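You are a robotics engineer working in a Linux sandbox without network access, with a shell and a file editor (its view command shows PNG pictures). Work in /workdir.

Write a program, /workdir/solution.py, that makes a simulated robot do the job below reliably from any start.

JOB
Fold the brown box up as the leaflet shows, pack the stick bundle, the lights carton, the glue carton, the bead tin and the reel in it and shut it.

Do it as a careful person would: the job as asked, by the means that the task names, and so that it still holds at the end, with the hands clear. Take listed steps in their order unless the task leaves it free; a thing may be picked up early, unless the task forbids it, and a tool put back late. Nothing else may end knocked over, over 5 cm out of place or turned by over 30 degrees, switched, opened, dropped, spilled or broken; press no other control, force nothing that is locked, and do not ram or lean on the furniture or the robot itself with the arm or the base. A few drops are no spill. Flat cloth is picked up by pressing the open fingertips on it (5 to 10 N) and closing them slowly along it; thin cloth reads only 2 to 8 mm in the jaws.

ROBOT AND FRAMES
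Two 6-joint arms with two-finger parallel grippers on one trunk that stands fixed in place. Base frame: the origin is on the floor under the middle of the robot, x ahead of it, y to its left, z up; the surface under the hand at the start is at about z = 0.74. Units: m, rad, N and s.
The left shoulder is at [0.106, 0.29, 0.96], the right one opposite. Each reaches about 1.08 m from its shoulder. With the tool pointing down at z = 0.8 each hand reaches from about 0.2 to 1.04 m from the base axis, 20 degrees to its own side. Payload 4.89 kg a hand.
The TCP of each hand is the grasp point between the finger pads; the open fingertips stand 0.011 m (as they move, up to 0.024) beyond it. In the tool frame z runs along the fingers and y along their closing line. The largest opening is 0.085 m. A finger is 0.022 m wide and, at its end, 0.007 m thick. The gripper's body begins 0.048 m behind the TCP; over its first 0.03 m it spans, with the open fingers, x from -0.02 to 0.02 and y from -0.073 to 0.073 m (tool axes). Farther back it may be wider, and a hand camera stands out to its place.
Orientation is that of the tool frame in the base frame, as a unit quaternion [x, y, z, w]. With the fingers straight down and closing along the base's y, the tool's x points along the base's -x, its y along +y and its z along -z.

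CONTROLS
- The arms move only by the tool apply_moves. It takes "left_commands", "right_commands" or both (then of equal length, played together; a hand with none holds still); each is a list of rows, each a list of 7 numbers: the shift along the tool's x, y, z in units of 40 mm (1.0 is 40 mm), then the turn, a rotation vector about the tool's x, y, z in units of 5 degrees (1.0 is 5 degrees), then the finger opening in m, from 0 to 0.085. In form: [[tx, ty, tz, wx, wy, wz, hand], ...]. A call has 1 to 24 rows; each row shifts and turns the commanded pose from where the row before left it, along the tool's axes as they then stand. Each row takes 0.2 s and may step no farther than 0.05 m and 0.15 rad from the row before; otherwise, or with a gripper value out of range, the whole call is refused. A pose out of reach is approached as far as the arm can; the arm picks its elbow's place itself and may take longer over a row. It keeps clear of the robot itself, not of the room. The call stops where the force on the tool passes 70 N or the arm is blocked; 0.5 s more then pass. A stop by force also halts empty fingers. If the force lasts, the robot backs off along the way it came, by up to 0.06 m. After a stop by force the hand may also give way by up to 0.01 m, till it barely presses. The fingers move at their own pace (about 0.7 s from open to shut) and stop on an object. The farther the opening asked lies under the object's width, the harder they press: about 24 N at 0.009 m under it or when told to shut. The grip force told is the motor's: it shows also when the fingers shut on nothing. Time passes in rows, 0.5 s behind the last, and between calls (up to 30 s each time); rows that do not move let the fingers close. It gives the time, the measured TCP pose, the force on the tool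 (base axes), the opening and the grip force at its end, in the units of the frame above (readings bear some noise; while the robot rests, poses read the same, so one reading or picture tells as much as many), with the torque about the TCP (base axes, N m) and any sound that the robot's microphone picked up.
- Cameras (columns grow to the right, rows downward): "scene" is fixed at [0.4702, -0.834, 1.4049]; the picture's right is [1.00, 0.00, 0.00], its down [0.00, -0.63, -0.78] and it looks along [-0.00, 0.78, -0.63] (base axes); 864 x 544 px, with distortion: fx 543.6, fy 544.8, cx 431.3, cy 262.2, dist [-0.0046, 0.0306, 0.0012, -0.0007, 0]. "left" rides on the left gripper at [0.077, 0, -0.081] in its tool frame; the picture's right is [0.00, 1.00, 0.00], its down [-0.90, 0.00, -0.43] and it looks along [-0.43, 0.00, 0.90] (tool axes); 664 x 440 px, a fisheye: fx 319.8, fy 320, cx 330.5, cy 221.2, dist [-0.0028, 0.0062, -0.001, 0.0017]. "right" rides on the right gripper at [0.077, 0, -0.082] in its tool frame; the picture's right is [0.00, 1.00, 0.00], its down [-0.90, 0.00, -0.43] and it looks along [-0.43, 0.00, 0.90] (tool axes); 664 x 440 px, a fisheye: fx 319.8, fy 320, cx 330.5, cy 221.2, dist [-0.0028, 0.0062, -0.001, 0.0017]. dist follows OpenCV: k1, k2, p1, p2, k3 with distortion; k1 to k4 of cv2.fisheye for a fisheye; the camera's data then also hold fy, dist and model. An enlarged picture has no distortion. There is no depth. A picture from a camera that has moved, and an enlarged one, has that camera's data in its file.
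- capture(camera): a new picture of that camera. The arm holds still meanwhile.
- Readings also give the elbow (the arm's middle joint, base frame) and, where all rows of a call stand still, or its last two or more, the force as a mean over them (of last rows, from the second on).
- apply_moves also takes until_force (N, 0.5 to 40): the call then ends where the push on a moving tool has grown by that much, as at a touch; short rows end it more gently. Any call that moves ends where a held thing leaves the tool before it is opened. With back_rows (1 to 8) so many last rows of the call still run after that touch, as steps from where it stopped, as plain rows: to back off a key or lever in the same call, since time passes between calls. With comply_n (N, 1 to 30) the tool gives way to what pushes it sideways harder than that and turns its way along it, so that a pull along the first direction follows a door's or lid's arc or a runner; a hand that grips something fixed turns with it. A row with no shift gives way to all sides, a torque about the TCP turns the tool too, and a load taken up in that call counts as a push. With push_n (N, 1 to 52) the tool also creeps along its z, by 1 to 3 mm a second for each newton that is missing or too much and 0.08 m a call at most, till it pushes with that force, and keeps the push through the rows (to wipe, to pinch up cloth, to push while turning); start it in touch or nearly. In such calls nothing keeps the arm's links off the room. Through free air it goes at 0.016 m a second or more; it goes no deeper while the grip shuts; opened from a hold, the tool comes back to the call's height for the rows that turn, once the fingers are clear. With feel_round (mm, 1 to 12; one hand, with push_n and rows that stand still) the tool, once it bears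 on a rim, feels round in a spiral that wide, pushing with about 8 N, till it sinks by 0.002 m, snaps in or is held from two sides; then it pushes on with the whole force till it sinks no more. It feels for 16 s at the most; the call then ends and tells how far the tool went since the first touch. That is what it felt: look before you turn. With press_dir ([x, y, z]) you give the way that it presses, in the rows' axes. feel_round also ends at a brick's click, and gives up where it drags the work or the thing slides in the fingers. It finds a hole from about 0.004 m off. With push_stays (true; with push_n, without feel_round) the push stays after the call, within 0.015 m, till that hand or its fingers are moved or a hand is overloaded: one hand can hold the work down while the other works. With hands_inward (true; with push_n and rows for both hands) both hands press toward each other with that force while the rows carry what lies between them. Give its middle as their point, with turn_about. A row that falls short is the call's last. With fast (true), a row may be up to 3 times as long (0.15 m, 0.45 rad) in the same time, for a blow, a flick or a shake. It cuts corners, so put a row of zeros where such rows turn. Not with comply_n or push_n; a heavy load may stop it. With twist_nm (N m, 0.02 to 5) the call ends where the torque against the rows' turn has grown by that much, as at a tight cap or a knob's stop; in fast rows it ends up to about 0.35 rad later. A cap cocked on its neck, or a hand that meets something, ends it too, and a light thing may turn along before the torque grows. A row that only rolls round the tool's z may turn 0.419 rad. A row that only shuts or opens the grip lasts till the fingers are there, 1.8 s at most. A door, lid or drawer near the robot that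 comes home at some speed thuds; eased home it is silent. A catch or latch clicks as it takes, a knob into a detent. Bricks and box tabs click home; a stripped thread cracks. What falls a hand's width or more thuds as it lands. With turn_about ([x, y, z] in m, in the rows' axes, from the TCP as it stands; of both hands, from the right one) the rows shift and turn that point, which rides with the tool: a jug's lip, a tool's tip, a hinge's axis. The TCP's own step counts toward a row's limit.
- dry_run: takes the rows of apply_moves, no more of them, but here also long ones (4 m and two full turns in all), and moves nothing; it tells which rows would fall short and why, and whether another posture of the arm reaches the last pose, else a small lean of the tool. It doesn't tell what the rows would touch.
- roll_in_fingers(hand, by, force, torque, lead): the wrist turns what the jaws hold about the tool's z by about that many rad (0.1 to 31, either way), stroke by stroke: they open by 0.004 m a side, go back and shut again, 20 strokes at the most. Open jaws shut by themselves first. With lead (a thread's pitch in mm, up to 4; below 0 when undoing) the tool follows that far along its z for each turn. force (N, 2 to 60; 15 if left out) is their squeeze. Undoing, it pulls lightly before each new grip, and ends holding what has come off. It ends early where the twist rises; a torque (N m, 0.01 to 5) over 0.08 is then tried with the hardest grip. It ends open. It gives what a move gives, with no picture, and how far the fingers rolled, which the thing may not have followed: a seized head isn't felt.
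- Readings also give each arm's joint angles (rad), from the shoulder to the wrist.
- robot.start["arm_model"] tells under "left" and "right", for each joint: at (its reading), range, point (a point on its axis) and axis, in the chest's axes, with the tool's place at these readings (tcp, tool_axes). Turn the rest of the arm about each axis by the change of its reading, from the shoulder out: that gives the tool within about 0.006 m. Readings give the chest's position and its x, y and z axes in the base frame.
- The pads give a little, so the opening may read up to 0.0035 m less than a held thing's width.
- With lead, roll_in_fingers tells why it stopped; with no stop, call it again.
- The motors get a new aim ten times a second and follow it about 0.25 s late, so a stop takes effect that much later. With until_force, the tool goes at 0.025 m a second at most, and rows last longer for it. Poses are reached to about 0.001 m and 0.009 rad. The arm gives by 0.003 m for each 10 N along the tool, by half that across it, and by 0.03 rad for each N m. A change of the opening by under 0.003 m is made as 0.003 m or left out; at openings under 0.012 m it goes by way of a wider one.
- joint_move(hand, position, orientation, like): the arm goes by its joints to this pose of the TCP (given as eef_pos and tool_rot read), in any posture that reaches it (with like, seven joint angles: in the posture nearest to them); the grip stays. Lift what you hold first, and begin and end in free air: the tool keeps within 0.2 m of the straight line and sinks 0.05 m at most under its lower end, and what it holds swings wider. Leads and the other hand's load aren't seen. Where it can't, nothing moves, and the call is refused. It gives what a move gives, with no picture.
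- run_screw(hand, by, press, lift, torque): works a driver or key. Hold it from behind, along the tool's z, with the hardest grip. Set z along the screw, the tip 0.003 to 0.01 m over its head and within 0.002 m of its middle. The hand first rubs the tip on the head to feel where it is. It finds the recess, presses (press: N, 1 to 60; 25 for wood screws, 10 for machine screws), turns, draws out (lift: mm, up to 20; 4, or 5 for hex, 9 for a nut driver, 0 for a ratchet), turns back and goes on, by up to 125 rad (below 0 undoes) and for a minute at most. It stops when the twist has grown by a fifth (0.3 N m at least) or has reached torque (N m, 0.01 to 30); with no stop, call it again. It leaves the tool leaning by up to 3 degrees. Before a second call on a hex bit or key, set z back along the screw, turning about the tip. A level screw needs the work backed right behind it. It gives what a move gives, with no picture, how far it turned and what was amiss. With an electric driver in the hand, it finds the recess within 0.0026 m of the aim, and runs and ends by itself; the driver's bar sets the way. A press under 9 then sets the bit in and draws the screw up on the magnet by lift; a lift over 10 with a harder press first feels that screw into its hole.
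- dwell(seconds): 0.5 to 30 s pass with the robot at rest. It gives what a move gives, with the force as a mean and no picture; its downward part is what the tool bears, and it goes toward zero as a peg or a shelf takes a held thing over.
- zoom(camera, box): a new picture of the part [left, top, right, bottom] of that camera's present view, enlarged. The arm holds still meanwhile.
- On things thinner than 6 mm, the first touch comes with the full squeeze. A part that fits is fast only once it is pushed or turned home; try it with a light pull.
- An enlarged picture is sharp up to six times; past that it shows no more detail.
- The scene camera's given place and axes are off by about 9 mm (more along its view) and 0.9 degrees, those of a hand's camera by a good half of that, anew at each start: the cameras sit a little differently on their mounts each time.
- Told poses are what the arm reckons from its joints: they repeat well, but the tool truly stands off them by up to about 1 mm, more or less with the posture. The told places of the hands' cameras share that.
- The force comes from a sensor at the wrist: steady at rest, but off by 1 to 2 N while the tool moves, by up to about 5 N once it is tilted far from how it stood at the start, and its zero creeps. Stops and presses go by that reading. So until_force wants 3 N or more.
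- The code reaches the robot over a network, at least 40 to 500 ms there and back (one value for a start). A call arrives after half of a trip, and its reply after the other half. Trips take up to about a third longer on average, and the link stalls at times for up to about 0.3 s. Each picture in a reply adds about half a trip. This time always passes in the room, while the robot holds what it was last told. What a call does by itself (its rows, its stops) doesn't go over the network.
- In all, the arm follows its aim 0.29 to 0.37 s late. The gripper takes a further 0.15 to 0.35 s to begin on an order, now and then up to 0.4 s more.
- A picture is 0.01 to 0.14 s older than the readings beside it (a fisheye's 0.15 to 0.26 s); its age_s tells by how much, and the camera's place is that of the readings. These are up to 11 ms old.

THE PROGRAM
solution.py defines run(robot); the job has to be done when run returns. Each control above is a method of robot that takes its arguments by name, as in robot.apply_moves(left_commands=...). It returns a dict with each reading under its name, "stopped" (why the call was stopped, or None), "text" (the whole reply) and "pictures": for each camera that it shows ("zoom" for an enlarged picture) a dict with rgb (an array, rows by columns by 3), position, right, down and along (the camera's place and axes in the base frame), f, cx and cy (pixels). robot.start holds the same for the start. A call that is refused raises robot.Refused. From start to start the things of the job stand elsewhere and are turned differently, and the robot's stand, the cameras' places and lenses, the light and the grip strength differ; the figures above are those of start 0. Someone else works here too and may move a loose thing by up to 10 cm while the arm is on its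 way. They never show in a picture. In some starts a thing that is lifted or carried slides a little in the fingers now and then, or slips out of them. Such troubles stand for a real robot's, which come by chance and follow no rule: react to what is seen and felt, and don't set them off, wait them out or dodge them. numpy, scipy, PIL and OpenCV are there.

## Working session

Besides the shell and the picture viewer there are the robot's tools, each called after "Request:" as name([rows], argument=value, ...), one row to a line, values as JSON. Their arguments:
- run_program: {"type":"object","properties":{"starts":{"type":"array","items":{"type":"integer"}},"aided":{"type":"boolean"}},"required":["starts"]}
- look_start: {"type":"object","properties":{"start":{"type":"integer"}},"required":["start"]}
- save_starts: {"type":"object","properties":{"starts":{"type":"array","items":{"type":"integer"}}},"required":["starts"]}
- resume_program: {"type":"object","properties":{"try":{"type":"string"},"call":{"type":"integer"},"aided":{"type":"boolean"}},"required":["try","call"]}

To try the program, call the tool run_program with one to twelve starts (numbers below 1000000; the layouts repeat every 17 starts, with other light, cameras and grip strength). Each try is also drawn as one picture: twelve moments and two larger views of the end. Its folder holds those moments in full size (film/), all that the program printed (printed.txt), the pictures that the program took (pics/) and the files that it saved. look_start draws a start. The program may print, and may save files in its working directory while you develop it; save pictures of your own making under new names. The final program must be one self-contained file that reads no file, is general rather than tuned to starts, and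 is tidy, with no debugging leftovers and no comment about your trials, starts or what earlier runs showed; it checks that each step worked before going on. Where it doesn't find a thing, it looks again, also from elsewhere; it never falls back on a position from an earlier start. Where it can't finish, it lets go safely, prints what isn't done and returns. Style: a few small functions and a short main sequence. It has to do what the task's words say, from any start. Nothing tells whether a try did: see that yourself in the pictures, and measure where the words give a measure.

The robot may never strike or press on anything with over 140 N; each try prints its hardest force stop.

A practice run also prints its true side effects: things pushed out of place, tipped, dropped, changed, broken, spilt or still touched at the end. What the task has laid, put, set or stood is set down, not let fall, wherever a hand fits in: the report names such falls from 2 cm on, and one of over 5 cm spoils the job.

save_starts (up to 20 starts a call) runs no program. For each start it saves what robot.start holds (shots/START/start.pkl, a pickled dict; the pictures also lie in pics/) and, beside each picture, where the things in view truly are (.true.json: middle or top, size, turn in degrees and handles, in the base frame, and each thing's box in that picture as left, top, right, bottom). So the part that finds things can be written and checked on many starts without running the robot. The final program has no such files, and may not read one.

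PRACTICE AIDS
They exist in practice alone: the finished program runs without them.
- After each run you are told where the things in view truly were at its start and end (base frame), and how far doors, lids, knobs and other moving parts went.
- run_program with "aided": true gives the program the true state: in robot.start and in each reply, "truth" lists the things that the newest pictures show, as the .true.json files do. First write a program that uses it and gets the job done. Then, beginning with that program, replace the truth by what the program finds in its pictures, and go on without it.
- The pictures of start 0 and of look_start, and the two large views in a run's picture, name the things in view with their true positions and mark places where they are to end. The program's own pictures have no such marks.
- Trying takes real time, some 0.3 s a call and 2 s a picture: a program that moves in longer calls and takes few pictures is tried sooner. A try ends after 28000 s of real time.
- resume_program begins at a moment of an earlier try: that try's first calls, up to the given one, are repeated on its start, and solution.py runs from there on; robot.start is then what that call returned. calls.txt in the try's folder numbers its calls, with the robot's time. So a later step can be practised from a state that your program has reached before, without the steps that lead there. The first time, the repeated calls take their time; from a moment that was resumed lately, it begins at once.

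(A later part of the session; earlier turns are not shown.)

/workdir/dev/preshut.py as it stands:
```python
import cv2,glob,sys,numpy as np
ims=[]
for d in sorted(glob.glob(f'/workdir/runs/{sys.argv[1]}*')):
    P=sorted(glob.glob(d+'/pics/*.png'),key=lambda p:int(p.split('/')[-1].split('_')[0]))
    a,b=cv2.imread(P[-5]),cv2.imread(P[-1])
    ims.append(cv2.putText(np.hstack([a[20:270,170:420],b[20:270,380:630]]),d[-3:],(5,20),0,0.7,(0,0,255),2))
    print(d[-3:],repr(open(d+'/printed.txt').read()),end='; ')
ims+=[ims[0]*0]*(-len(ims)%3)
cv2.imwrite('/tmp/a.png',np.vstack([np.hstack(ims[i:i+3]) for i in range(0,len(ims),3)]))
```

```bash
cd /workdir && cmp solution.py dev/final_078.py && wc -l solution.py && python3 dev/preshut.py 079 && ls -la /tmp/a.png
```

```text
1306 solution.py
242 ''; 243 ''; 244 ''; 245 ''; 246 ''; 247 ''; 248 ''; 249 ''; 250 ''; 251 ''; 252 ''; 253 ''; -rw-r--r-- 1 agent agent 2294319 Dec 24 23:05 /tmp/a.png
```

View /tmp/a.png

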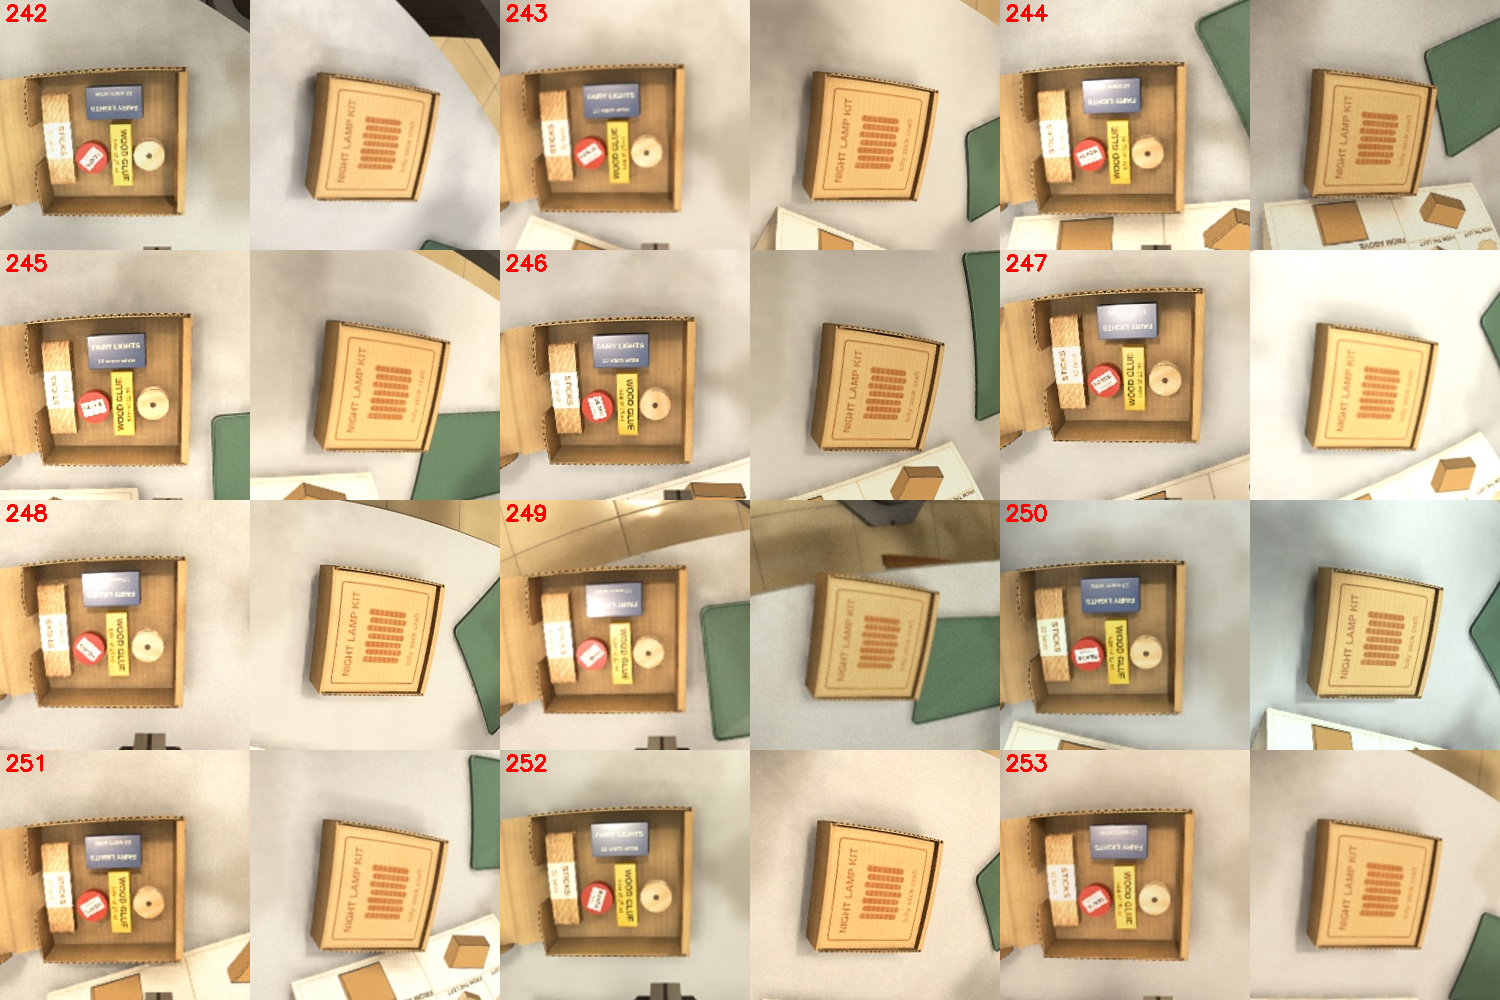

